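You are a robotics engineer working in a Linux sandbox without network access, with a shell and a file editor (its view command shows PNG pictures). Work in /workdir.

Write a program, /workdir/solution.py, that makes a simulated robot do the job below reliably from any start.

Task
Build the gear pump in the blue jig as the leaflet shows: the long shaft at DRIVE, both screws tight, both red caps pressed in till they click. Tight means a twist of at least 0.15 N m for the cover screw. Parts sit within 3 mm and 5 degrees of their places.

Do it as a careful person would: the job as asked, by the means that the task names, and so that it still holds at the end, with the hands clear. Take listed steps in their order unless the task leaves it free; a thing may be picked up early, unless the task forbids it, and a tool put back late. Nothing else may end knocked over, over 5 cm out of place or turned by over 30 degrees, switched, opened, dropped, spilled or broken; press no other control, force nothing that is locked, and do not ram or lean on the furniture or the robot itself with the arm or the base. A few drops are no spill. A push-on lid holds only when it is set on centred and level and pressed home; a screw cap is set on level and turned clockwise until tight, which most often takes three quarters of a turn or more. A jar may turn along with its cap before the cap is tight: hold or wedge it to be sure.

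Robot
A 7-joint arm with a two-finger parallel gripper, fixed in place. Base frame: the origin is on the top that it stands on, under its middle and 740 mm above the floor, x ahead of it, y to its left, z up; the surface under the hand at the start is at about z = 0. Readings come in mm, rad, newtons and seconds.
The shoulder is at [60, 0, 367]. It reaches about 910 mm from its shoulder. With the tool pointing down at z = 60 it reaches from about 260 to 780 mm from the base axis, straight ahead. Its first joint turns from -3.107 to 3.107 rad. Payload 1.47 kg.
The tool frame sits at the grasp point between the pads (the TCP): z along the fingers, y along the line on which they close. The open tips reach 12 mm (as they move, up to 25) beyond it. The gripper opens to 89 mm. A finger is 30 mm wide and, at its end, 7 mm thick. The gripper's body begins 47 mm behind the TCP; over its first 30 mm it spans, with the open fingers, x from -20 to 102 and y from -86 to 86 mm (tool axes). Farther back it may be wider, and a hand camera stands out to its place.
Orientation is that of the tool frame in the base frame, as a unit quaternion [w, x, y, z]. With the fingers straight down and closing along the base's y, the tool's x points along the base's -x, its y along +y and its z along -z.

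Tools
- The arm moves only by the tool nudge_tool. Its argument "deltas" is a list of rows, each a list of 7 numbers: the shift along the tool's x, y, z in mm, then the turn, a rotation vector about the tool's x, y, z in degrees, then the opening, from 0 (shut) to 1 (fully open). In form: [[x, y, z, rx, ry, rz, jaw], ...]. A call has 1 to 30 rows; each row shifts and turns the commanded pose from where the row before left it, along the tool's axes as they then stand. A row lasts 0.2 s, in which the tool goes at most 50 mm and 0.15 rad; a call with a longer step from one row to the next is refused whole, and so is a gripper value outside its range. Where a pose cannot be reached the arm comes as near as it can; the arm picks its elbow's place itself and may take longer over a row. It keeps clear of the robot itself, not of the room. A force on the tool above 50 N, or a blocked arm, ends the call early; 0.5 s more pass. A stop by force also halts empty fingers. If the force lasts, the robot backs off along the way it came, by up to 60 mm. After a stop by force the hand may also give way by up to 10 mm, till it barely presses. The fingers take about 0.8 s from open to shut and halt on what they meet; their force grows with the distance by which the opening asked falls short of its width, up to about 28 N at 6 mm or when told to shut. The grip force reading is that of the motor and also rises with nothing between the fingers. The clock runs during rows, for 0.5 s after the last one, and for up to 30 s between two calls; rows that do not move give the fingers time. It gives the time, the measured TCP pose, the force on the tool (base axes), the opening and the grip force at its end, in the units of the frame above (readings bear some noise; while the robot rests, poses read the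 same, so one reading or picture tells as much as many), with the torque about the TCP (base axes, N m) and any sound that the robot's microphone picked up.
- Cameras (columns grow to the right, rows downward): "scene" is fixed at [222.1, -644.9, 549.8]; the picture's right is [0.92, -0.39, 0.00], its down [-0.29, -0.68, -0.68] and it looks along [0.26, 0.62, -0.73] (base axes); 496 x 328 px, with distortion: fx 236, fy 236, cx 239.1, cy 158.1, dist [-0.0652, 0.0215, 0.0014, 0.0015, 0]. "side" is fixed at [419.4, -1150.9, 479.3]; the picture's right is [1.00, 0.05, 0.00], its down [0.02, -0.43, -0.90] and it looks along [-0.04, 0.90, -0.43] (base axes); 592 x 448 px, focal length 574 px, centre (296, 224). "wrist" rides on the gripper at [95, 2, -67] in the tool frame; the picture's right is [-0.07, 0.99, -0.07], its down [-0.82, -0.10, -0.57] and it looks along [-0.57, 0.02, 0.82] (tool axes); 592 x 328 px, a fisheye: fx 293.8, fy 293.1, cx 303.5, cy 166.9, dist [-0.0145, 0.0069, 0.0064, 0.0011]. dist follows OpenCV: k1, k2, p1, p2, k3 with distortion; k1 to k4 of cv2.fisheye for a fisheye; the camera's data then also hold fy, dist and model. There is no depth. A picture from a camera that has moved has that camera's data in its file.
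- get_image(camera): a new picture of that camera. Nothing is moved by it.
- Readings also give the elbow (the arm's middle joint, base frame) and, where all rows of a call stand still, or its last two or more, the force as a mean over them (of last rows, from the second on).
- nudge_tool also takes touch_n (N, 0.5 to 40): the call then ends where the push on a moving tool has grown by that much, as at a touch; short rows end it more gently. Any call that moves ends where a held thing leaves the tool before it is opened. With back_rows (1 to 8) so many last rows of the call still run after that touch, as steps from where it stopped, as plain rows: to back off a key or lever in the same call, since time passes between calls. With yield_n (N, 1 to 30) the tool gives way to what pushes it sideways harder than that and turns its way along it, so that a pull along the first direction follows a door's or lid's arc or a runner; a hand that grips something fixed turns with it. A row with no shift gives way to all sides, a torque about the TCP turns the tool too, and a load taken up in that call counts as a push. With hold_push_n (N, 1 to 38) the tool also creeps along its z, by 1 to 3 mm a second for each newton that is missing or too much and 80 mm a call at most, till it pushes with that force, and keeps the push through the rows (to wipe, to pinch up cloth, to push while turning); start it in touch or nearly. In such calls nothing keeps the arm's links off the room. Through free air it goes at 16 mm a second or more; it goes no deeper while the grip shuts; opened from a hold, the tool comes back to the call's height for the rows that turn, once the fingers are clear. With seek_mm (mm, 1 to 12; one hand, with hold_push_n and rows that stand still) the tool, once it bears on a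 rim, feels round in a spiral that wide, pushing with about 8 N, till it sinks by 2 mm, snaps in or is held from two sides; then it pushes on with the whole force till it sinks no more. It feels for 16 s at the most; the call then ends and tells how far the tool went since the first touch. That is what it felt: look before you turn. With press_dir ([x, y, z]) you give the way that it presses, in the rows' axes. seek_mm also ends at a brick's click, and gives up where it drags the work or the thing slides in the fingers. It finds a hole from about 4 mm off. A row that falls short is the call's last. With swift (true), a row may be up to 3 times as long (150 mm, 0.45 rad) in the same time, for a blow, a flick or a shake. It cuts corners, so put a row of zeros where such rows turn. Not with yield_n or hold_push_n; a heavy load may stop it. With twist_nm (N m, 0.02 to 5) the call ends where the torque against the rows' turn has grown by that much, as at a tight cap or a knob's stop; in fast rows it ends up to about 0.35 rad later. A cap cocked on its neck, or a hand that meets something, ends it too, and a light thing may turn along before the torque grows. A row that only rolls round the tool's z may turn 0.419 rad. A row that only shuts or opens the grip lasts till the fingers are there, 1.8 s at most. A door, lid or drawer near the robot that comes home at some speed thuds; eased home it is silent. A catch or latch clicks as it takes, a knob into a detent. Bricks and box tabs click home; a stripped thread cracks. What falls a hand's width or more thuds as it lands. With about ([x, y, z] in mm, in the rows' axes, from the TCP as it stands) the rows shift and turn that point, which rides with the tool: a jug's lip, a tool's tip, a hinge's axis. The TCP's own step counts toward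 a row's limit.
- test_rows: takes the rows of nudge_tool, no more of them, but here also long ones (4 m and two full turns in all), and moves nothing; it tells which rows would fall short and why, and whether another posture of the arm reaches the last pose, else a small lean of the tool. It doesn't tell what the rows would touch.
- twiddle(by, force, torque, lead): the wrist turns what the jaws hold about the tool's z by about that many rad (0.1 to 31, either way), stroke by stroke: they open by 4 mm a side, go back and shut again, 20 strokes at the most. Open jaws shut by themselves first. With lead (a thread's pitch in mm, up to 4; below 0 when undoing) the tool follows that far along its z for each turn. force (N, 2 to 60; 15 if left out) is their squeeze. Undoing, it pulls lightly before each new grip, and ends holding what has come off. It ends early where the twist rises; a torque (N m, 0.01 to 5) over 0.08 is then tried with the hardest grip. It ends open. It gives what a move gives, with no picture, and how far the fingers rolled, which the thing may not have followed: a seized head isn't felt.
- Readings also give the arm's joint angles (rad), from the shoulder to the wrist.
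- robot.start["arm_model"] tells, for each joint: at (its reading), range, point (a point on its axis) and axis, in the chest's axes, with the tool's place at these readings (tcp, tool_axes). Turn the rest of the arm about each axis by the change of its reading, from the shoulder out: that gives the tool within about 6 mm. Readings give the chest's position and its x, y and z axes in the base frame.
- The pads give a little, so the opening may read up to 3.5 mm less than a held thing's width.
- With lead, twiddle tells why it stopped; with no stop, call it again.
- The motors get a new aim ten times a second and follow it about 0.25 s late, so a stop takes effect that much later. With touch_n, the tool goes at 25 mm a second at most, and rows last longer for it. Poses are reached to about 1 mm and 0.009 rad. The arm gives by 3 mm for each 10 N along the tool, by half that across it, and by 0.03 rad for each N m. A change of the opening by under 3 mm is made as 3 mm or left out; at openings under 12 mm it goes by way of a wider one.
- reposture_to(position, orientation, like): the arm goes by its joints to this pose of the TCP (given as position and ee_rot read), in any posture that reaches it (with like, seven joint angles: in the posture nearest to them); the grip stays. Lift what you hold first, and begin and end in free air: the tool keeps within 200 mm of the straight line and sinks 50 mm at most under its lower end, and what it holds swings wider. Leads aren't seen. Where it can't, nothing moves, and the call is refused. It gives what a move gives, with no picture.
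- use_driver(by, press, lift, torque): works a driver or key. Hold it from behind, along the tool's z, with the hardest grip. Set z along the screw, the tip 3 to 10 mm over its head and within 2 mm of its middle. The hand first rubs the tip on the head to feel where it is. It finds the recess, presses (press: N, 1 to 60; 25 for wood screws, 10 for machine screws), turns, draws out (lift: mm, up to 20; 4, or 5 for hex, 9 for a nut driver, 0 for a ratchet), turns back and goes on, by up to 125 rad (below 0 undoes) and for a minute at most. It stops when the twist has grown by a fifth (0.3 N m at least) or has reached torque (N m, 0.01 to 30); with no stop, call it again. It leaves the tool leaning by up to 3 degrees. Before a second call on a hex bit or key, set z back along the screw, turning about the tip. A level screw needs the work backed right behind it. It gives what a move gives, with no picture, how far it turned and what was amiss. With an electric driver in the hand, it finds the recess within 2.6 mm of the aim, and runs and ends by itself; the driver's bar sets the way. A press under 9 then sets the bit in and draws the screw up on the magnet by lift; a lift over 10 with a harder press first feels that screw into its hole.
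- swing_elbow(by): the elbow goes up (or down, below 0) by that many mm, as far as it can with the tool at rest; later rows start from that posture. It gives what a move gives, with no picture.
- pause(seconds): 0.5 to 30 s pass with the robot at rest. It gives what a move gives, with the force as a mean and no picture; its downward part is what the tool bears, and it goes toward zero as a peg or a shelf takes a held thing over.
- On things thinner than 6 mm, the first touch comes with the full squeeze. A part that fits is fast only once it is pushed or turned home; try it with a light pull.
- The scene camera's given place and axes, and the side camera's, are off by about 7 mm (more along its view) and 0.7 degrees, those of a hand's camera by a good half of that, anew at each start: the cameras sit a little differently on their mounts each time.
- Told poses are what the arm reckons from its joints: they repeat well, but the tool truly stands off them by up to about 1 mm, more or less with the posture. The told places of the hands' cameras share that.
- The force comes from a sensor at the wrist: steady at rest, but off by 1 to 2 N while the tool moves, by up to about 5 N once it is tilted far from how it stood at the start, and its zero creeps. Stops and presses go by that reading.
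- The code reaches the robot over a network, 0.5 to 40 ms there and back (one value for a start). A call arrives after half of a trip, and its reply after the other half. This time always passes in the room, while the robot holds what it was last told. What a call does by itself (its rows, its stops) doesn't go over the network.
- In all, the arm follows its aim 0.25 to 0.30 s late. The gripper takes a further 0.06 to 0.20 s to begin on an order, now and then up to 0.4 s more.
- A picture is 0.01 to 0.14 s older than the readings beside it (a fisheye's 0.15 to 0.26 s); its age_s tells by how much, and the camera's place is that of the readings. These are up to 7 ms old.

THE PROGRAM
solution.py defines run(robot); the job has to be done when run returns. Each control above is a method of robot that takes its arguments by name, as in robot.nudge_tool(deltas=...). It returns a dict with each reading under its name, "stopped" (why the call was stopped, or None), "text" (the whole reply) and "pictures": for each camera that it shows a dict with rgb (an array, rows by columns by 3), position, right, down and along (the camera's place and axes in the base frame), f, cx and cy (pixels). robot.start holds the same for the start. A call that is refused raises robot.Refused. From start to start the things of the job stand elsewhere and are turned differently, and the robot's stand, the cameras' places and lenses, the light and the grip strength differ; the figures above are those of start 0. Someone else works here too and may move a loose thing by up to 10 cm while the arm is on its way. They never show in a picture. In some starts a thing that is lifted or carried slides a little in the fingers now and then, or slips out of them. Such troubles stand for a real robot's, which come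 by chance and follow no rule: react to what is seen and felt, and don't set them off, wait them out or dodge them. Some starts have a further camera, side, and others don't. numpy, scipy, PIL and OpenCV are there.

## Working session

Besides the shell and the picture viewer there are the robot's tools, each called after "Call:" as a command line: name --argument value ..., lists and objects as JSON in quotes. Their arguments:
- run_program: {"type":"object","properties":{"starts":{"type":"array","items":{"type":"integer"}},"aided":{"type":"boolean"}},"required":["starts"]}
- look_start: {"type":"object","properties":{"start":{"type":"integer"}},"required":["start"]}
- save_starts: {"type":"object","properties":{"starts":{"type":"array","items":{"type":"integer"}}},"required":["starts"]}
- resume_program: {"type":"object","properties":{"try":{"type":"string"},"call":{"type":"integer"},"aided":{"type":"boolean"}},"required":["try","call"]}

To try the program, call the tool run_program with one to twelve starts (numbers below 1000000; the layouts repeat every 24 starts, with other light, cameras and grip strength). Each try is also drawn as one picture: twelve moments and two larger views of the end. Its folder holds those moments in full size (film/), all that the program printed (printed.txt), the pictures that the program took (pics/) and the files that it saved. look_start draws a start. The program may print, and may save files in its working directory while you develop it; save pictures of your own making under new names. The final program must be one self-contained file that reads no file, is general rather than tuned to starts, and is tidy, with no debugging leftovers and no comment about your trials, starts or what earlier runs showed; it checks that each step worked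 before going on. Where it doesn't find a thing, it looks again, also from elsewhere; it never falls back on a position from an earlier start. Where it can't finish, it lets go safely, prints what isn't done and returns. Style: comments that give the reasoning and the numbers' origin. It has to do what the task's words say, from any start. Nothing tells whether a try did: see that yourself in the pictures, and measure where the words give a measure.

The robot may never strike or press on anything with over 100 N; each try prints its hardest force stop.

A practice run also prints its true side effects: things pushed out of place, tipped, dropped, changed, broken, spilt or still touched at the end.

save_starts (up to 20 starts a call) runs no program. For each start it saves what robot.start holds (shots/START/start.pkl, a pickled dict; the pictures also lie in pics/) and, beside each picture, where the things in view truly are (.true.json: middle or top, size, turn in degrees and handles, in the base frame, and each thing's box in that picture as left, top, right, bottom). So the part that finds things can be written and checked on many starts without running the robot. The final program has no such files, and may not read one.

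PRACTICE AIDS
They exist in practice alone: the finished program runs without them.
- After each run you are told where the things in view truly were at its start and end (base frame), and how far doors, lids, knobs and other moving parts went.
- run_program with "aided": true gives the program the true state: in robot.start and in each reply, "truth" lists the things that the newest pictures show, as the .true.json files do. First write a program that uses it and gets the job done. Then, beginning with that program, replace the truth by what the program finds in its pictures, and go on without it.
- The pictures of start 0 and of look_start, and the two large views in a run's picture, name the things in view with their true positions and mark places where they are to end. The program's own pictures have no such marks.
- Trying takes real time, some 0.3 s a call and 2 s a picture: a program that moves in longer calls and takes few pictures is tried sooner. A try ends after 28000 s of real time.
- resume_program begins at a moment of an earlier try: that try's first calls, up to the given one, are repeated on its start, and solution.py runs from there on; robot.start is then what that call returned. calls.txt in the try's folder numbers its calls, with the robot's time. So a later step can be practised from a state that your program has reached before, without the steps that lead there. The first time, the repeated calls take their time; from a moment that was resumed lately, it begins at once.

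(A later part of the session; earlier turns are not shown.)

```bash
cd /workdir && cat src/03_robot.py
```

```text
# ---------------------------------------------------------------------------------------------
# The robot's shape and the room around it
# ---------------------------------------------------------------------------------------------

def tip_reach(opening):
    """How far the fingertips stand beyond the TCP: they swing on 55 mm links, from 12 to 25 mm."""
    return np.sqrt(55 ** 2 - (np.asarray(opening) / 2 - 9.5) ** 2) - 30


def both_sides(*blocks):
    points = np.vstack(blocks)
    return np.vstack([points, points * [1, -1, 1]])


def finger_points(opening):
    """The fingers in the tool frame: 30 wide, 7 thick at the end and 13 from 14 mm up."""
    inner, tip = opening / 2, tip_reach(opening)
    return both_sides(block((-15, 15), (inner, inner + 7), (tip - 7, tip), 4),
                      block((-15, 15), (inner, inner + 13), (tip - 35, tip - 14), 7))


# Gripper body, connector box, camera with its bracket, and wrist, as measured in side pictures.
HAND_BODY = np.vstack([block((-27, 27), (-50, 50), (-47, -75), 14),
                       block((-37, 37), (-52, 52), (-90, -150), 18),
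                       block((-55, -30), (-20, 20), (-85, -125), 13),
                       block((75, 110), (-18, 18), (-62, -105), 12),
                       block((40, 70), (-10, 10), (-95, -135), 15)]
                      + [circle(0, 0, z, 47, 14) for z in range(-165, -290, -20)])
WRIST_LENGTH = 247      # from the TCP back to the level of the sixth joint (arm_model)
WRIST_REACH = 712       # that point's reach from the shoulder, less 10 mm to keep the elbow bent


def body_points(opening):
    inner, tip = opening / 2, tip_reach(opening)
    return np.vstack([HAND_BODY,
                      both_sides(block((-18, 18), (inner + 2, inner + 18), (tip - 52, tip - 38), 12),
                                 block((-15, 15), (inner + 18, inner + 44), (-65, tip - 58), 14))])


class Chain:
    """Kinematics of the arm, from robot.start["arm_model"]. Works on stacks of postures."""
    SPARE = np.array([0.08, 0.08, 0.08, 0.16, 0.08, 0.08, 0.08])    # the robot shuns the joints' ends, most the elbow's

    def __init__(self, start, tool):
        model = start["arm_model"]
        chest = rigid(start["chest position"], np.array(start["chest axes"]).T)
        self.rest = np.array(model["at"])
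        self.low, self.high = np.array(model["range"]).T
        self.points = place(chest, model["point"])
        self.axes = unit(np.array(model["axis"]) @ chest[:3, :3].T)
        self.skews = [np.cross(np.eye(3), axis) for axis in self.axes]
        self.tool = tool
        self.shoulder = self.points[0]

    def forward(self, postures):
        """The tool's pose, and a point and the axis of each joint."""
        angles = np.atleast_2d(postures) - self.rest
        pose = np.tile(np.eye(4), (len(angles), 1, 1))
        points, axes = [], []
        for angle, centre, axis, skew in zip(angles.T, self.points, self.axes, self.skews):
            points.append(point(pose, *centre))
            axes.append(pose[:, :3, :3] @ axis)
            step = np.tile(np.eye(4), (len(angles), 1, 1))
            angle = angle[:, None, None]
            step[:, :3, :3] += np.sin(angle) * skew + (1 - np.cos(angle)) * (skew @ skew)
            step[:, :3, 3] = centre - step[:, :3, :3] @ centre
            pose = pose @ step
        return pose @ self.tool, np.stack(points, 1), np.stack(axes, 1)

    def follow(self, goals, postures, rounds=25):
        """Damped least squares from the given postures. Also tells which ones got there."""
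        postures = np.array(np.atleast_2d(postures), float)
        scale = 300     # mm that count as much as one rad
        for left in range(rounds, 0, -1):
            pose, points, axes = self.forward(postures)
            turn = goals[..., :3, :3] @ np.swapaxes(pose[:, :3, :3], 1, 2)
            error = np.c_[(goals[..., :3, 3] - pose[:, :3, 3]) / scale,
                          Rotation.from_matrix(turn).as_rotvec()][..., None]
            columns = np.concatenate([np.cross(axes, pose[:, None, :3, 3] - points) / scale, axes], 2)
            jacobian = np.swapaxes(columns, 1, 2)
            # The spare joint keeps the elbow up; the last rounds only close the error.
            drift = np.zeros(postures.shape + (1,))
            drift[:, 2, 0] = -0.3 * postures[:, 2] * (left > 10)
            gain = columns @ inverse(jacobian @ columns + 1e-3 * np.eye(6))
            step = (gain @ (error - jacobian @ drift) + drift)[..., 0]
            step *= np.minimum(1, 0.4 / (np.abs(step).max(1, keepdims=True) + 1e-9))
            postures = np.clip(postures + step, self.low + self.SPARE, self.high - self.SPARE)
        return postures, np.linalg.norm(error[..., 0], axis=1) * scale < 1

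    def solve(self, goal):
        """Postures that reach the goal, the plainest first."""
        base = np.radians(bearing(point(goal, z=-WRIST_LENGTH) - self.shoulder))
        seeds = [[base, 0.3, 0, 1.8, forearm, 1.2, roll] for forearm in (-1, 0, 1) for roll in (-2, 0, 2)]
        postures, there = self.follow(goal, seeds, 40)
        postures = postures[there & (np.abs(postures[:, 2]) < 0.6)]
        return postures[np.argsort(np.abs(postures[:, [2, 4, 6]]) @ [1, 0.3, 0.1])]

    def forearm_points(self, postures):
        """The underside of the wrist and the forearm, a tube of 58 mm radius."""
        joints = self.forward(postures)[1]
        share = np.linspace(0, 1, 7)[:, None]
        centres = np.concatenate([joints[:, 5:6] + share * (joints[:, 3:4] - joints[:, 5:6]),
                                  (joints[:, 5:6] + joints[:, 6:7]) / 2], 1)
        bowl = np.vstack([circle(0, 0, -10, 57, 8), circle(0, 0, -45, 37, 8), [[0, 0, -58]]])
        return (centres[:, :, None] + bowl).reshape(len(joints), -1, 3)


# The robot's own stand, as measured in pictures: a plate that overhangs its round foot from 70 mm
# up, a post on it and the arm's first link.
STAND_PLATE = rectangle(-140, 139, -131, 220, 102)
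STAND = [STAND_PLATE, circle(0, 0, 103, 120), circle(-105, 175, 900, 50), circle(60, 0, 420, 70)]


class HeightMap:
    """Everything on the bench stands on it, so one height for each square millimetre will do.

    An obstacle is a set of points: their hull in plan, as high as the highest of them. A pose that
    clears the map can also be reached and left straight from above, unless a height is given below
    which things may go in under the stand's plate. Things not yet found may stand up to the unseen height.
    """
    CORNER = np.array([-500, -1100])
    SIZE = (2200, 1700)

    def __init__(self, table, obstacles, under=-np.inf, unseen=-np.inf):
        self.table, self.under, self.unseen = table, under, unseen
        self.obstacles = sorted(obstacles, key=lambda points: points[:, 2].max())
        self.heights = np.array([table] + [points[:, 2].max() for points in self.obstacles])
        self.layers = {}

    def layer(self, margin):
        """The number of the height in each cell, with every obstacle grown sideways by the margin."""
        if margin not in self.layers:
            self.layers[margin] = np.zeros(self.SIZE, np.uint8)
            rim = circle(0, 0, 0, max(margin - 0.5, 0), 12)[:, :2]      # drawing adds half a cell
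            for number, points in enumerate(self.obstacles, 1):
                grown = (points[:, None, :2] + rim - self.CORNER).reshape(-1, 2)
                hull = cv2.convexHull(np.round(grown * 16).astype(np.int32))
                cv2.fillConvexPoly(self.layers[margin], hull, number, shift=4)
        return self.layers[margin]

    def above(self, points, margin):
        cells = np.round(points[..., :2] - self.CORNER).astype(np.int32)
        rows, columns = cells[..., 1].clip(0, self.SIZE[0] - 1), cells[..., 0].clip(0, self.SIZE[1] - 1)
        heights = self.heights[self.layer(margin)[rows, columns]]
        sheltered = (heights == STAND_PLATE[0, 2]) & (points[..., 2] < self.under)
        return points[..., 2] - np.where(sheltered, self.table, heights)

    def headroom(self, points, margin):
        return self.above(points, margin).min(-1)

    def hides(self, points, eye):
        """Which points cannot be seen from the eye."""
        rays = points[..., None, :] + np.arange(3, 130, 4)[:, None] * unit(eye - points)[..., None, :]
        return self.headroom(rays, 0) < 0


# ---------------------------------------------------------------------------------------------
# Moving the arm
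# ---------------------------------------------------------------------------------------------

class Arm:
    """The robot's controls, in terms of poses."""
    MARGIN = 12         # kept all round on the way from place to place

    def __init__(self, robot):
        self.robot = robot
        self.sounds = ""
        self.take(robot.start)
        self.chain = Chain(robot.start, self.pose)
        self.opening = self.width       # the opening last asked for
        self.load = np.zeros((0, 3))    # points of the held part, in the tool frame
        self.favour = 0                 # the hand's preferred turn; it changes so that no attempt repeats a failed one

    def take(self, reply):
        w, x, y, z = reply["ee_rot"]
        self.pose = rigid(reply["position"], Rotation.from_quat([x, y, z, w]).as_matrix())
        self.posture = np.array(reply["joint angles"])
        self.force = np.array(reply["contact_force"])
        self.torque = np.array(reply["wrist_torque"])
        self.width = reply["width"]
        self.stopped = reply.get("stopped") or ""
        self.sounds += " ".join(line for line in reply.get("text", "").splitlines() if line.startswith("heard"))

    @property
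    def height(self):
        return self.pose[2, 3]

    def heard_click(self):
        return "snap" in self.sounds or "click" in self.sounds

    def row(self, motion=(0, 0, 0, 0, 0, 0), opening=None):
        opening = self.opening if opening is None else opening
        jaw = min(1.0, (opening + 0.5) / 89.3) if opening > 0 else 0.0   # from the width readings
        return [float(value) for value in motion] + [float(jaw)]

    def run(self, rows, **options):
        """Runs the rows, 30 to a call. Returns why they were stopped, or ""."""
        for first in range(0, len(rows), 30):
            self.take(self.robot.nudge_tool(deltas=rows[first:first + 30], **options))
            self.check_load()
            if self.stopped:
                break
        return self.stopped

    def check_load(self):
        if len(self.load) and ("left the tool" in self.stopped or self.width < 3):
            self.load = self.load[:0]
            raise Setback("the part slipped out of the fingers")

    def rows_through(self, poses):
        return [self.row(untwist(inverse(a) @ b)) for a, b in zip(poses, poses[1:])]

    def line(self, start, goal, step):
        """Rows for a straight move; 8 degrees a row is just under the 0.15 rad allowed."""
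        motion = untwist(inverse(start) @ goal)
        count = int(max(1, np.ceil(np.linalg.norm(motion[:3]) / step), np.ceil(np.linalg.norm(motion[3:]) / 8)))
        return self.rows_through(between(start, goal, count))

    def move(self, *goals, step=40, **options):
        """Straight lines through the goals. A still row at each lets the lagging arm catch up."""
        rows = []
        for start, goal in zip((self.pose,) + goals, goals):
            rows += self.line(start, goal, step) + [self.row()]
        return self.run(rows, **options)

    def glide(self, *goals):
        """Through the goals without a halt."""
        self.run([row for start, goal in zip((self.pose,) + goals, goals) for row in self.line(start, goal, 40)]
                 + [self.row()])

    def settle(self, goal):
        """Takes out what a move fell short by. Steps under 0.4 mm are lost in the joints."""
        for _ in range(2):
            error = untwist(inverse(self.pose) @ goal)
            if np.linalg.norm(point(goal)[:2] - point(self.pose)[:2]) > 0.4 or np.abs(error[3:]).max() > 0.5:
                self.move(goal)

    def feel(self, goal, step=2.5, force=3):
        """Creeps toward the goal and tells whether something was touched on the way.

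        3 N is above the 1 to 2 N by which the reading is off in motion.
        """
        return bool(self.move(goal, step=step, touch_n=force))

    def give(self, force):
        """How the tool shifts and turns (base axes) under a force.

        The stated 3 mm for 10 N along the tool and half that across, plus the joints' own give;
        their stiffness (N m per rad) is fitted to pose readings under load.
        """
        pose, points, axes = (values[0] for values in self.chain.forward(self.posture))
        levers = np.cross(axes, point(pose) - points)
        angles = levers @ force / 1000 / [1700, 1450, 700, 580, 1300, 1900, 800]
        along = self.pose[:3, 2]
        return np.array([angles @ levers + 0.15 * (force + along * (along @ force)), np.degrees(angles @ axes)])

    def press(self, force, floor, until=lambda: False):
        """Pushes straight down, harder step by step, till the tool is at the floor or sinks no more.

        Left to itself the arm would give sideways and cock the part, so that is made up for.
        Returns the tool's lowest height.
        """
        start, sunk = self.pose, 1
        for _ in range(16):
            if self.height < floor or until() or (self.force[2] > force - 2.5 and sunk < 0.3):
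                break
            drift = [(point(start) - point(self.pose)) * [1, 1, 0], untwist(start @ inverse(self.pose))[3:]]
            before = self.height
            self.ease(0.7 * np.array(drift) - self.give([0, 0, min(self.force[2] + 8, force)] - self.force))
            sunk = before - self.height
            if self.stopped:
                break
        lowest = self.height
        if self.force[2] > 5:
            self.ease(self.give(self.force))
        return lowest

    def ease(self, motion):
        half = self.row((motion @ self.pose[:3, :3]).ravel() / 2)
        self.run([half, half, self.row()])

    def jaws(self, opening):
        self.opening = opening
        if opening > 0:
            self.load = self.load[:0]
        self.run([self.row()])

    def outline(self, poses, opening):
        return place(poses, np.vstack([finger_points(opening), body_points(opening), self.load]))

    def headroom(self, room, poses, opening):
        """The least height of the hand and its load over what lies within the margin."""
        return room.headroom(self.outline(poses, opening), self.MARGIN)

    def within_reach(self, poses):
        return np.linalg.norm(point(poses, z=-WRIST_LENGTH) - self.chain.shoulder, axis=-1) < WRIST_REACH

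    def posture_for(self, room, goal, lift=0):
        """A posture that reaches the goal clear of the room, or None.

        For a plan, the hand must also be able to rise by the lift, with 0.2 rad to spare in each joint.
        The last joint is let off: a level hand with its camera on top always brings it near its end.
        """
        if not self.within_reach(goal):
            return None
        for posture in self.chain.solve(goal)[:3]:
            if room.headroom(self.chain.forearm_points(posture), 0)[0] > (10 if lift else 5):
                both, there = self.chain.follow(raised(goal, np.array([0, lift])), [posture, posture], 12)
                spare = np.minimum(both - self.chain.low, self.chain.high - both)
                if not lift or (there.all() and (spare > 6 * [0.2] + [0.1 if goal[2, 2] > -0.75 else 0.2]).all()):
                    return posture
        return None

    def route(self, room, goal, posture, opening):
        """The lowest way that clears the room: up, across by the joints, and down.

        Returns the poses of the way up, and the poses and postures of the way across.
        """
        ends = np.stack([self.pose, goal])
        start, end = ends = raised(ends, np.maximum(0, self.MARGIN - self.headroom(room, ends, opening)))
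        for level in np.arange(ends[:, 2, 3].min(), 560, 15):
            tops = raised(ends, np.maximum(0, level - ends[:, 2, 3]))
            both, there = self.chain.follow(tops, [self.posture, posture], 12)
            postures = np.linspace(*both, 41)
            across = self.chain.forward(postures)[0]
            # Where a joint runs out on the way up, the hand comes as near as it can.
            across[[0, -1]] = np.where(there[:, None, None], tops, across[[0, -1]])
            way = np.concatenate([between(start, across[0], 5), across, between(across[-1], end, 5)])
            forearm = self.chain.forearm_points(postures[1:])
            clear = (room.above(forearm, 0) > 3) | (forearm[..., 2] > 300)      # up there is only the robot itself
            if (clear.all() and self.headroom(room, way, opening).min() > self.MARGIN - 2
                    and self.outline(across, opening)[..., 2].min() > room.unseen + self.MARGIN - 2):
                return (start, across[0]), across, postures
        raise NoWay("no clear way was found for the arm")

    def travel(self, room, goal, opening=None):
        """Goes to a goal in free air; on the way the jaws take the opening, if one is given."""
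        posture = self.posture_for(room, goal)
        if posture is None:
            raise NoWay("the arm cannot reach the pose")
        up, across, postures = self.route(room, goal, posture, max(self.width, opening or 0))
        if up[-1][2, 3] > self.height + 1:
            self.glide(*up)
        # Over a short way the straight line is as good as the joints' own.
        short = np.abs(postures[-1] - self.posture).max() < 0.6
        if short or not self.cross(across, postures):
            self.opening = self.opening if opening is None else opening
            self.move(*[across[-1]] * bool(short), goal)
        if np.abs(untwist(inverse(self.pose) @ goal)).max() > 4:
            raise Setback(f"the arm did not get to its pose ({self.stopped})")

    def cross(self, poses, postures):
        """Goes by the joints; a way that bulges too much for one call is halved. Returns why it was stopped, or ""."""
        x, y, z, w = Rotation.from_matrix(poses[-1, :3, :3]).as_quat().tolist()
        try:
            self.take(self.robot.reposture_to(position=point(poses[-1]).tolist(), orientation=[w, x, y, z],
                                              like=postures[-1].tolist()))
        except self.robot.Refused:
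            half = len(poses) // 2
            if half < 5:
                return self.move(poses[-1])
            return self.cross(poses[:half + 1], postures[:half + 1]) or self.cross(poses[half:], postures[half:])
        self.check_load()
        return self.stopped
```

```bash
cd /workdir && cat src/04_camera.py src/05_search.py
```

```text
# ---------------------------------------------------------------------------------------------
# Pictures
# ---------------------------------------------------------------------------------------------

def ramp(values, low, high):
    return np.clip((values - low) / (high - low), 0, 1)


class View:
    """A picture with its camera. Colours are kept as logarithms: light then only adds to them."""

    def __init__(self, picture, mount=np.eye(4), hand=None):
        self.picture = picture
        axes = np.array([picture["right"], picture["down"], picture["along"]]).T
        self.told = rigid(picture["position"], axes)
        self.pose = self.told @ mount
        # The 6 keeps the grain in black areas from turning into large steps.
        self.colour = np.log(cv2.GaussianBlur(picture["rgb"].astype(np.float32), (0, 0), 0.6) + 6)
        self.clear = np.zeros(self.colour.shape[:2], np.uint8)
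        self.clear[3:-3, 3:-3] = 1
        self.top_colour, self.materials = None, {}
        if hand is not None:
            self.mask_hand(*hand)

    def mask_hand(self, tool, opening):
        """Blanks the fingers and their links, with room for the error of the camera's mount."""
        inner, tip = opening / 2, tip_reach(opening)
        slack = 1.0 if np.abs(self.pose - self.told).max() > 1e-6 else 5.0
        for side in (-1, 1):
            for outer, near, far in ((7, 0, 15), (13, 14, 40), (20, 33, 55), (45, 50, 75)):
                corners = block((-16 - slack, 16 + slack), (inner - slack, inner + outer + slack),
                                (tip - far, tip - near + slack), 100) * [1, side, 1]
                self.cover(place(tool, corners))

    def cover(self, points, rim=0):
        """Blanks a small convex thing, and so many pixels round it."""
        hull = cv2.convexHull(np.round(self.project(points)).astype(np.int32))
        cv2.fillConvexPoly(self.clear, hull, 0)
        cv2.polylines(self.clear, [hull], True, 0, 2 * rim + 1)

    def blank(self, corners):
        """Blanks a flat polygon; its sides are curved in the picture."""
        cv2.fillPoly(self.clear, [np.round(self.project(sides(corners, 0, 5)[:, :3])).astype(np.int32)], 0)

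    def strike_out(self, edges):
        """Blanks a narrow band along these edges."""
        ends = self.project(edges[:, None, :3] + [[-0.5], [0.5]] * edges[:, None, 3:])
        cv2.polylines(self.clear, list(np.round(ends[(np.abs(ends) < 1000).all((1, 2))]).astype(np.int32)), False, 0, 4)

    def copy(self):
        twin = copy.copy(self)
        twin.clear = self.clear.copy()
        return twin

    def learn_materials(self, top_points):
        """Maps from 0 to 255 of how well each pixel fits each material, given points of the bench top.

        Colours are taken relative to that top's, which cancels the light and the camera's cast.
        """
        pixels = self.project(top_points)
        samples = self.sample(self.colour, pixels)[self.shows(pixels)]
        self.top_colour = np.median(samples if len(samples) > 5 else self.colour[self.clear > 0], 0)
        red, green, blue = cv2.split(cv2.GaussianBlur(self.colour, (0, 0), 0.7) - self.top_colour)
        warm, yellow = red - green, green - blue
        grey = ramp(np.hypot(warm - 0.09, yellow + 0.05), 0.4, 0.2)
        # The top is a little green even in shadow, and bare steel is not.
        steel = grey * ramp(0.6 * warm - 0.4 * yellow, 0.005, 0.06)
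        maps = {
            "red": ramp(warm, 0.35, 0.9),
            "yellow": ramp(yellow, 0.3, 0.6),
            "brass": ramp(warm + yellow, 0.15, 0.4) * ramp(warm, 0.9, 0.6) * ramp(warm, -0.05, 0.1),
            "green": ramp(-warm, 0.1, 0.25) * ramp(yellow, -0.05, 0.08),
            "black": grey * ramp(green, -0.3, -0.9),
            "grey": grey,
            "steel": steel,
            "bright": steel * ramp(green, -0.7, -0.3)}
        self.materials = {name: np.round(255 * image).astype(np.uint8) for name, image in maps.items()}

    def tinted(self, material):
        """This view with the material's map as a fourth colour, to bring out the outline of such a part."""
        twin = copy.copy(self)
        tint = np.float32(0.3 / 255) * self.materials[material]
        if material == "yellow":        # strong enough to outweigh the edges between the handle's facets
            _, green, blue = cv2.split(np.exp(self.colour - self.top_colour))
            tint = np.log(1 + 4 * np.maximum(green - blue, 0))
        twin.colour = np.dstack([self.colour, self.top_colour.mean() + tint])
        return twin

    @property
    def eye(self):
        return point(self.pose)

    def project(self, points, pose=None):
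        pose = self.pose if pose is None else pose
        x, y, z = np.moveaxis((points - pose[:3, 3]) @ pose[:3, :3], -1, 0)
        lens = self.picture
        off_axis = np.arctan2(np.hypot(x, y), z)
        if lens.get("model") == "fisheye":
            bent = off_axis * np.polyval([*lens["dist"][::-1], 1], off_axis ** 2)
            u, v = np.array([x, y]) * bent / (np.hypot(x, y) + 1e-9)
        else:
            k1, k2, p1, p2, k3 = lens["dist"] if lens.get("dist") is not None else np.zeros(5)
            x, y = np.array([x, y]) / np.maximum(z, 1)
            r2 = x * x + y * y
            radial = np.polyval([k3, k2, k1, 1], r2)
            u = x * radial + 2 * p1 * x * y + p2 * (r2 + 2 * x * x)
            v = y * radial + p1 * (r2 + 2 * y * y) + 2 * p2 * x * y
        pixels = np.stack([lens["cx"] + lens["f"] * u, lens["cy"] + lens.get("fy", lens["f"]) * v], -1)
        # Beyond 1.05 rad the fisheye's corners are black and the other lens models fold back.
        return np.where(off_axis[..., None] < 1.05, pixels, pixels * 0 + 5000 * unit(np.stack([u, v], -1)))

    @staticmethod
    def sample(image, pixels, method=cv2.INTER_LINEAR):
        # cv2.remap takes maps of under 32767 rows, so the pixels go in as rows of 512.
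        flat = pixels.reshape(-1, 2).astype(np.float32)
        padded = np.vstack([flat, np.zeros((512 - len(flat) % 512, 2), np.float32)]).reshape(-1, 512, 2)
        values = cv2.remap(image, padded, None, method, borderMode=cv2.BORDER_REPLICATE)
        return values.reshape(-1, *image.shape[2:])[:len(flat)].reshape(pixels.shape[:-1] + image.shape[2:])

    def shows(self, pixels):
        return self.sample(self.clear, pixels, cv2.INTER_NEAREST) > 0

    def plan(self, images, frame, xs, ys):
        """The images as seen from straight above, on the plane z = 0 of the frame, and what of it is in view."""
        strips = np.array_split(np.stack(np.meshgrid(xs, ys, [0]), -1)[:, :, 0], 8)
        pixels = np.concatenate([self.project(place(frame, strip)).astype(np.float32) for strip in strips])
        return [self.sample(image, pixels) for image in images] + [self.shows(pixels)]

    def trace(self, pose, edges):
        """Where the edges of a thing at this pose fall in the picture, and their normals there."""
        pixels = self.project(place(pose, edges[:, :3]))
        along = unit(self.project(place(pose, edges[:, :3] + 0.1 * edges[:, 3:])) - pixels)
        return pixels, along[..., ::-1] * [1, -1]

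    def support(self, pixels, normals):
        """From 0 to 1: how clearly the colour changes across each piece of edge and not along it."""
        across, along = (np.mean((self.sample(self.colour, pixels + way) - self.sample(self.colour, pixels - way)) ** 2, -1)
                         for way in (normals, normals[..., ::-1] * [1, -1]))
        return np.maximum(across - 2 * along, 0) / (across + along + 0.08 ** 2)     # grain gives about 0.03

    def find_edges(self, pixels, normals, reach):
        """The strongest step of colour near each pixel, along its normal, and a weight for it."""
        offsets = np.arange(-reach - 1, reach + 1.01, 0.25)
        lines = pixels[:, None] + offsets[:, None] * normals[:, None]
        sideways = (normals[:, ::-1] * [1, -1])[:, None]
        # Blur is symmetric in plain brightness, so the step is located there.
        profile = sum(np.exp(self.sample(self.colour, lines + k * sideways, cv2.INTER_CUBIC)) for k in (-0.7, 0, 0.7))
        steps = np.linalg.norm(profile[:, 4:] - profile[:, :-4], axis=2)
        contrast = steps / np.linalg.norm(profile[:, 2:-2], axis=2)
        offsets = offsets[2:-2]
        peaks = (steps[:, 1:-1] >= steps[:, 2:]) & (steps[:, 1:-1] >= steps[:, :-2])
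        merit = (contrast * np.exp(-0.5 * (offsets / reach) ** 2))[:, 1:-1] * peaks
        rows, best = np.arange(len(pixels)), merit.argmax(1) + 1
        before, at, after = (steps[rows, best + k] for k in (-1, 0, 1))
        offset = offsets[best] + 0.125 * np.clip((before - after) / (before - 2 * at + after - 1e-6), -1, 1)
        found = pixels + offset[:, None] * normals
        return found, np.clip(contrast[rows, best] / 0.12, 0, 1) * peaks.any(1) * self.shows(found)


def apparent_lengths(edges, eye):
    return np.linalg.norm(np.cross(edges[:, 3:], unit(eye - edges[:, :3])), axis=1)


def fit_edges(views, model, start, spread, reaches):
    """Moves a model till its edges lie on those of the pictures.

    model.poses(values, view) gives the thing's pose and the camera's, model.edges(pose, view) the
    edges that can be seen. The spread says how far each value is expected to be from its start.
    Returns the values and the share of the edges that were found within a pixel.
    """
    values = start = np.array(start, float)
    for reach in reaches:
        matches = []
        for view in views:
            pose, view.pose = model.poses(values, view)
            edges = model.edges(pose, view)
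            pixels, normals = view.trace(pose, edges)
            seen = view.shows(pixels) & (apparent_lengths(edges, point(inverse(pose), *view.eye)) > 0.8)
            if seen.any():
                matches.append((view, edges[seen, :3], normals[seen],
                                *view.find_edges(pixels[seen], normals[seen], reach)))
        if not matches:
            return values, 0.0
        weights = np.concatenate([match[-1] for match in matches])

        def misses(trial):
            rows = []
            for view, points, normals, found, _ in matches:
                pose, camera = model.poses(trial, view)
                rows.append(((view.project(place(pose, points), camera) - found) * normals).sum(1))
            return np.concatenate(rows)

        values = least_squares(lambda trial: np.r_[misses(trial) * weights, 0.3 * (trial - start) / spread],
                               values, loss="cauchy", f_scale=max(0.4, reach / 4), max_nfev=12).x
    return values, float(np.mean(weights * (np.abs(misses(values)) < 1)))


# ---------------------------------------------------------------------------------------------
# The jig
# ---------------------------------------------------------------------------------------------
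# Its frame sits in the middle of its top, with the DRIVE mark on the -y side.

JIG_THICKNESS = 10
JIG_OUTLINE = rectangle(-75, 75, -45, 45)
JIG_STOPS = ([rectangle(47, 56, -16, 16, 10) * [x, 1, 1] for x in (-1, 1)]
             + [rectangle(26, 42, 28, 36, 10) * [x, y, 1] for x in (-1, 1) for y in (-1, 1)])
DRIVE_MARK = np.array([[DRIVE_X - 5.5, -36.3, 0], [DRIVE_X + 5.5, -36.3, 0], [DRIVE_X, -28.8, 0]])

# The racks are bolted down with the jig: their tops, and for each kind of part its holes as
# (x, y, bottom, top).
RACKS = [rectangle(130, 320, -35, -5, 12), rectangle(135, 265, -132, -88, 8), rectangle(125, 220, 56, 84, 6)]
KEY_HOLDER = rectangle(282, 338, 55, 95, 40)
KEY_HANDLE = rectangle(272, 348, 64, 86, 111)
GEAR_HOLES = [(170, -110, -4, 8), (230, -110, -4, 8)]
RACK_HOLES = {DOWEL: [(159, -20, -6, 12), (203, -20, -6, 12)], SCREW: [(247, -20, -6, 12), (291, -20, -6, 12)],
              CAP: [(150, 70, -2, 6), (195, 70, -2, 6)], DRIVE_GEAR: GEAR_HOLES, IDLER_GEAR: GEAR_HOLES,
              KEY: [(310, 75, -6, 40)]}


class JigModel:
    """Values: the jig's x, y, z and yaw, then the six errors of the wrist camera's mount."""
    MARKS = np.vstack([sides(DRIVE_MARK, 1, 2)]
                      + [loop(circle(x, y, 0, 4.25, 16)) for x in (-66, 66) for y in (-36, 36)])

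    def __init__(self, racks):
        # The racks' rims are chamfered.
        self.rims = np.vstack([sides(JIG_OUTLINE, 4, 6)] + [sides(corners - [0, 0, 1.2], 6, 6) for corners in racks])

    @staticmethod
    def poses(values, view):
        return shift(*values[:3]) @ spin("z", values[3]), view.told @ twist(values[4:])

    def edges(self, pose, view):
        """On a block's near sides its top meets a flank of the same colour, which gives no clean edge."""
        rays = unit(point(inverse(pose), *view.eye) - self.rims[:, :3])
        return np.vstack([self.rims[(np.cross(self.rims[:, 3:], rays)[:, 2] > 0) & (rays[:, 2] > 0.5)], self.MARKS])


def blue_patches(view):
    """Blue patches at table height, as (misfit to the jig's size, pose)."""
    red, green, blue = np.moveaxis(view.colour, -1, 0)
    mask = ((blue - red > 0.4) & (blue - green > 0.14)).astype(np.float32)
    cell = 2.5
    xs, ys = np.arange(-300, 900, cell), np.arange(-850, 850, cell)
    plan, seen = view.plan([mask], shift(0, 0, JIG_THICKNESS / 2), xs, ys)
    plan = cv2.morphologyEx(((plan > 0.5) & seen).astype(np.uint8), cv2.MORPH_CLOSE, np.ones((3, 3)))
    patches = []
    for outline in cv2.findContours(plan, cv2.RETR_EXTERNAL, cv2.CHAIN_APPROX_SIMPLE)[0]:
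        (x, y), size, yaw = cv2.minAreaRect((outline * cell + [xs[0], ys[0]]).astype(np.float32))
        area = cv2.contourArea(outline) * cell ** 2
        if area > 2500 and max(size) < 240:
            misfit = abs(max(size) / 150 - 1) + abs(min(size) / 90 - 1) + 1 - area / np.prod(size)
            patches.append((misfit, shift(x, y, JIG_THICKNESS / 2) @ spin("z", yaw + 90 * (size[0] < size[1]))))
    return patches


def mark_yellowness(view, jig):
    """How yellow the yellowest spot is where the jig's DRIVE arrow ought to be."""
    plan, seen = view.plan([view.colour], jig, np.arange(-21, -4), np.arange(-41, -25))
    return np.where(seen, plan[..., 0] - plan[..., 2], -1).max()


# ---------------------------------------------------------------------------------------------
# Finding the leaflet and the parts
# ---------------------------------------------------------------------------------------------

LEAFLET = place(spin("x", 62), rectangle(-211, 211, 0, 297))        # an A3 sheet that leans back


def find_leaflet(views, table):
    """The leaflet's pose behind the jig: where an A3 outline is brighter inside than outside."""
    rim = np.vstack([stretch(a, b, 25) for a, b in zip(LEAFLET, np.roll(LEAFLET, -1, 0))])
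    inward = np.cross(point(spin("x", 62), z=1), unit(rim[:, 3:]))
    best = table
    for steps, band in (((range(-300, 400, 14), range(70, 380, 10), range(-36, 37, 3)), 9),
                        ((range(-12, 13, 2), range(-9, 10), np.arange(-3, 3.1, 0.5)), 3)):
        x, y, yaw = combinations(*steps)
        poses = best @ shift(x, y, 0) @ spin("z", yaw)
        gain, count = 0, 0
        for view, chunk in itertools.product(views, np.array_split(np.arange(len(rim)), 18)):
            inner, outer = (view.project(place(poses, (rim[:, :3] + k * band * inward)[chunk])) for k in (1, -1))
            red = np.ascontiguousarray(view.colour[..., 0])
            seen = view.shows(inner) & view.shows(outer)
            gain = gain + (np.clip((view.sample(red, inner) - view.sample(red, outer)) / 0.3, -1, 1) * seen).sum(1)
            count = count + seen.sum(1)
        # An outline that is mostly out of sight must not win on a few points.
        score = gain / (count + 20)
        best = poses[score.argmax()]
    return best, score.max()


class Plan:
    """A patch of the bench seen from straight above, merged from several views, at any height."""
    CELL = 1.5
    PAD = 50        # cells all round, so that a part near the border can be laid over the maps

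    def __init__(self, views, frame, half_x, half_y):
        self.views, self.frame = views, frame
        self.xs, self.ys = (np.arange(-half, half, self.CELL) for half in (half_x, half_y))
        self.levels = {}

    def level(self, height):
        """Maps, 0 to 255, of the edges in eight directions and of the materials at that height."""
        height = 5 * round(height / 5)
        if height not in self.levels:
            frame = raised(self.frame, height)
            sums, total = defaultdict(int), 1e-4
            for view in self.views:
                colour, *layers, seen = view.plan([view.colour, *view.materials.values()], frame, self.xs, self.ys)
                colour = np.dstack([colour, np.float32(0.3 / 255) * layers[list(view.materials).index("steel")]])
                x, y, z = point(inverse(frame), *view.eye)
                # Outlines keep their shape only when seen steeply, so those views count most.
                weight = (z * z / (z * z + (self.xs - x) ** 2 + (self.ys[:, None] - y) ** 2)) ** 4
                weight = (weight * cv2.erode(seen.astype(np.uint8), None)).astype(np.float32)
                dx, dy = (cv2.Sobel(colour, -1, *order, scale=0.25) for order in ((1, 0), (0, 1)))
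                xx, xy, yy = ((a * b).mean(2) for a, b in ((dx, dx), (dx, dy), (dy, dy)))
                for name, layer in zip(view.materials, layers):
                    sums[name] += weight * layer
                for k in range(8):
                    across = (yy - xx) * np.cos(k * np.pi / 4).item() - 2 * xy * np.sin(k * np.pi / 4).item()
                    sums[k] += 255 * weight * cv2.dilate(np.maximum(across, 0) / (xx + yy + 0.1 ** 2), np.ones((2, 2)))
                total += weight
            self.levels[height] = {key: np.pad((image / total).astype(np.uint8), self.PAD) for key, image in sums.items()}
        return self.levels[height]

    def match(self, points, keys):
        """For each cell, the mean of the named maps at these offsets from it."""
        total = np.zeros((len(self.ys), len(self.xs)), np.uint16)
        for (x, y, z), key in zip(points, keys):
            row, column = self.PAD + round(y / self.CELL), self.PAD + round(x / self.CELL)
            total += self.level(z)[key][row:row + len(self.ys), column:column + len(self.xs)]
        return total / np.float32(255 * len(points))

    def search(self, kind, tilt, free, count):
        """The likeliest poses of such a part at rest on the free cells, the best first."""
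        rest = kind.resting(tilt)
        eye = point(inverse(rest), z=1000)
        edges = kind.edges(eye)
        edges = edges[apparent_lengths(edges, eye) > 0.7 * np.linalg.norm(edges[:, 3:], axis=1)]
        edges = edges[::1 + len(edges) // 120]
        yaws = kind.yaws(tilt)
        scores = np.zeros((len(yaws), *free.shape), np.uint8)
        for k, pose in enumerate(spin("z", yaws) @ rest):
            score = self.match(place(pose, edges[:, :3]), np.round(bearing(edges[:, 3:] @ pose[:3, :3].T) / 22.5) % 8)
            for name, points in kind.swatches(eye).items():
                score *= ramp(self.match(place(pose, points), [name] * len(points)), 0, 0.7)
            scores[k] = 255 * score * free
        for _ in range(count):
            # At each of the best places, the three best ways round are passed on.
            _, row, column = np.unravel_index(scores.argmax(), scores.shape)
            top, left = max(row - 8, 0), max(column - 8, 0)
            near = scores[:, top:row + 9, left:column + 9]
            for _ in range(3):
                k, row, column = np.unravel_index(near.argmax(), near.shape)
                if near[k, row, column] > 30:
                    yield self.frame @ shift(self.xs[left + column], self.ys[top + row], 0) @ spin("z", yaws[k])
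                near[np.abs(wrap(yaws - yaws[k])) < min(30, yaws[-1] / 4 + 1)] = 0
            near[:] = 0


class Sighting:
    """A part fitted to some views. Values: x, y, z and yaw from a spot on its support, and its tilt.

    What lies below the floor is hidden in a hole.
    """

    def __init__(self, views, kind, spot, tilt=0, floor=-np.inf, reaches=(4, 2.5, 1.5)):
        self.kind, self.spot, self.floor = kind, spot, floor
        # A lying gear may be propped on something or hang over an edge, so its tilt is left open.
        spread = [3, 3, 0.1, 10, 2 if tilt and isinstance(kind, Gear) else 0.01]
        values, _ = fit_edges(views, self, [0, 0, 0, 0, tilt], spread, reaches)
        self.fitted = self.poses(values, views[0])[0]
        outline, colour, length = rate(views, self, self.fitted)
        self.quality = outline * colour
        # Each view is off by up to a millimetre, which the fit takes up as a false height.
        # So the part is slid along the line of sight, back onto its support.
        ray = sum(unit(point(self.fitted, z=kind.length / 2) - view.eye) for view in views) @ spot[:3, :3]
        self.spot = spot @ shift(*values[:3] - ray * values[2] / ray[2]) @ spin("z", values[3])
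        self.tilt = values[4]
        self.pose = self.spot @ kind.resting(self.tilt)
        # Clutter alone reaches a quality of about 0.2; of two good fits the larger explains more.
        self.evidence = (self.quality - 0.2) * np.sqrt(length)

    def poses(self, values, view):
        return self.spot @ shift(*values[:3]) @ spin("z", values[3]) @ self.kind.resting(values[4]), view.pose

    def edges(self, pose, view):
        edges = self.kind.edges(point(inverse(pose), *view.eye))
        return edges[place(pose, edges[:, :3])[:, 2] > self.floor]

    @property
    def middle(self):
        return point(self.pose, z=self.kind.length / 2)

    def overlaps(self, other):
        """No two parts can bring their axes within 8 mm, and no two gears their teeth within 24."""
        if isinstance(self.kind, Gear) and isinstance(other.kind, Gear):
            if np.linalg.norm((point(self.pose, z=21) - point(other.pose, z=21))[:2]) < 22:
                return True
        mine, theirs = (place(s.pose, block((0, 0), (0, 0), (4, s.kind.length - 4), 4))[:, :2] for s in (self, other))
        return np.linalg.norm(mine[:, None] - theirs, axis=2).min() < (7 if self.kind is SCREW else 10)


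def rate(views, model, pose):
    """How much of the part's outline and of its colour the views bear out, and the length of outline seen."""
    found, length, fits = 0, 1e-9, {}
    for view in views:
        eye = point(inverse(pose), *view.eye)
        edges = model.edges(pose, view)
        pixels, normals = view.trace(pose, edges)
        lengths = apparent_lengths(edges, eye) * view.shows(pixels)
        found, length = found + lengths @ view.support(pixels, normals), length + lengths.sum()
        for name, points in model.kind.swatches(eye).items():
            pixels = view.project(place(pose, points))
            fits.setdefault(name, []).extend(view.sample(view.materials[name], pixels)[view.shows(pixels)] / 255)
    colour = np.prod([ramp(sum(values) / (len(values) + 1), 0.15, 0.6) for values in fits.values()])
    return found / length, colour, length / len(views)


def nearest_views(views, target, count=3):
    """The views from nearest by that show the target, without those from much farther off."""
    showing = [view for view in views if view.shows(view.project(target + circle(0, 0, 0, 8, 6))).mean() > 0.4]
    showing.sort(key=lambda view: np.linalg.norm(view.eye - target))
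    return [view for view in showing[:count]
            if np.linalg.norm(view.eye - target) < 1.3 * np.linalg.norm(showing[0].eye - target)]
```

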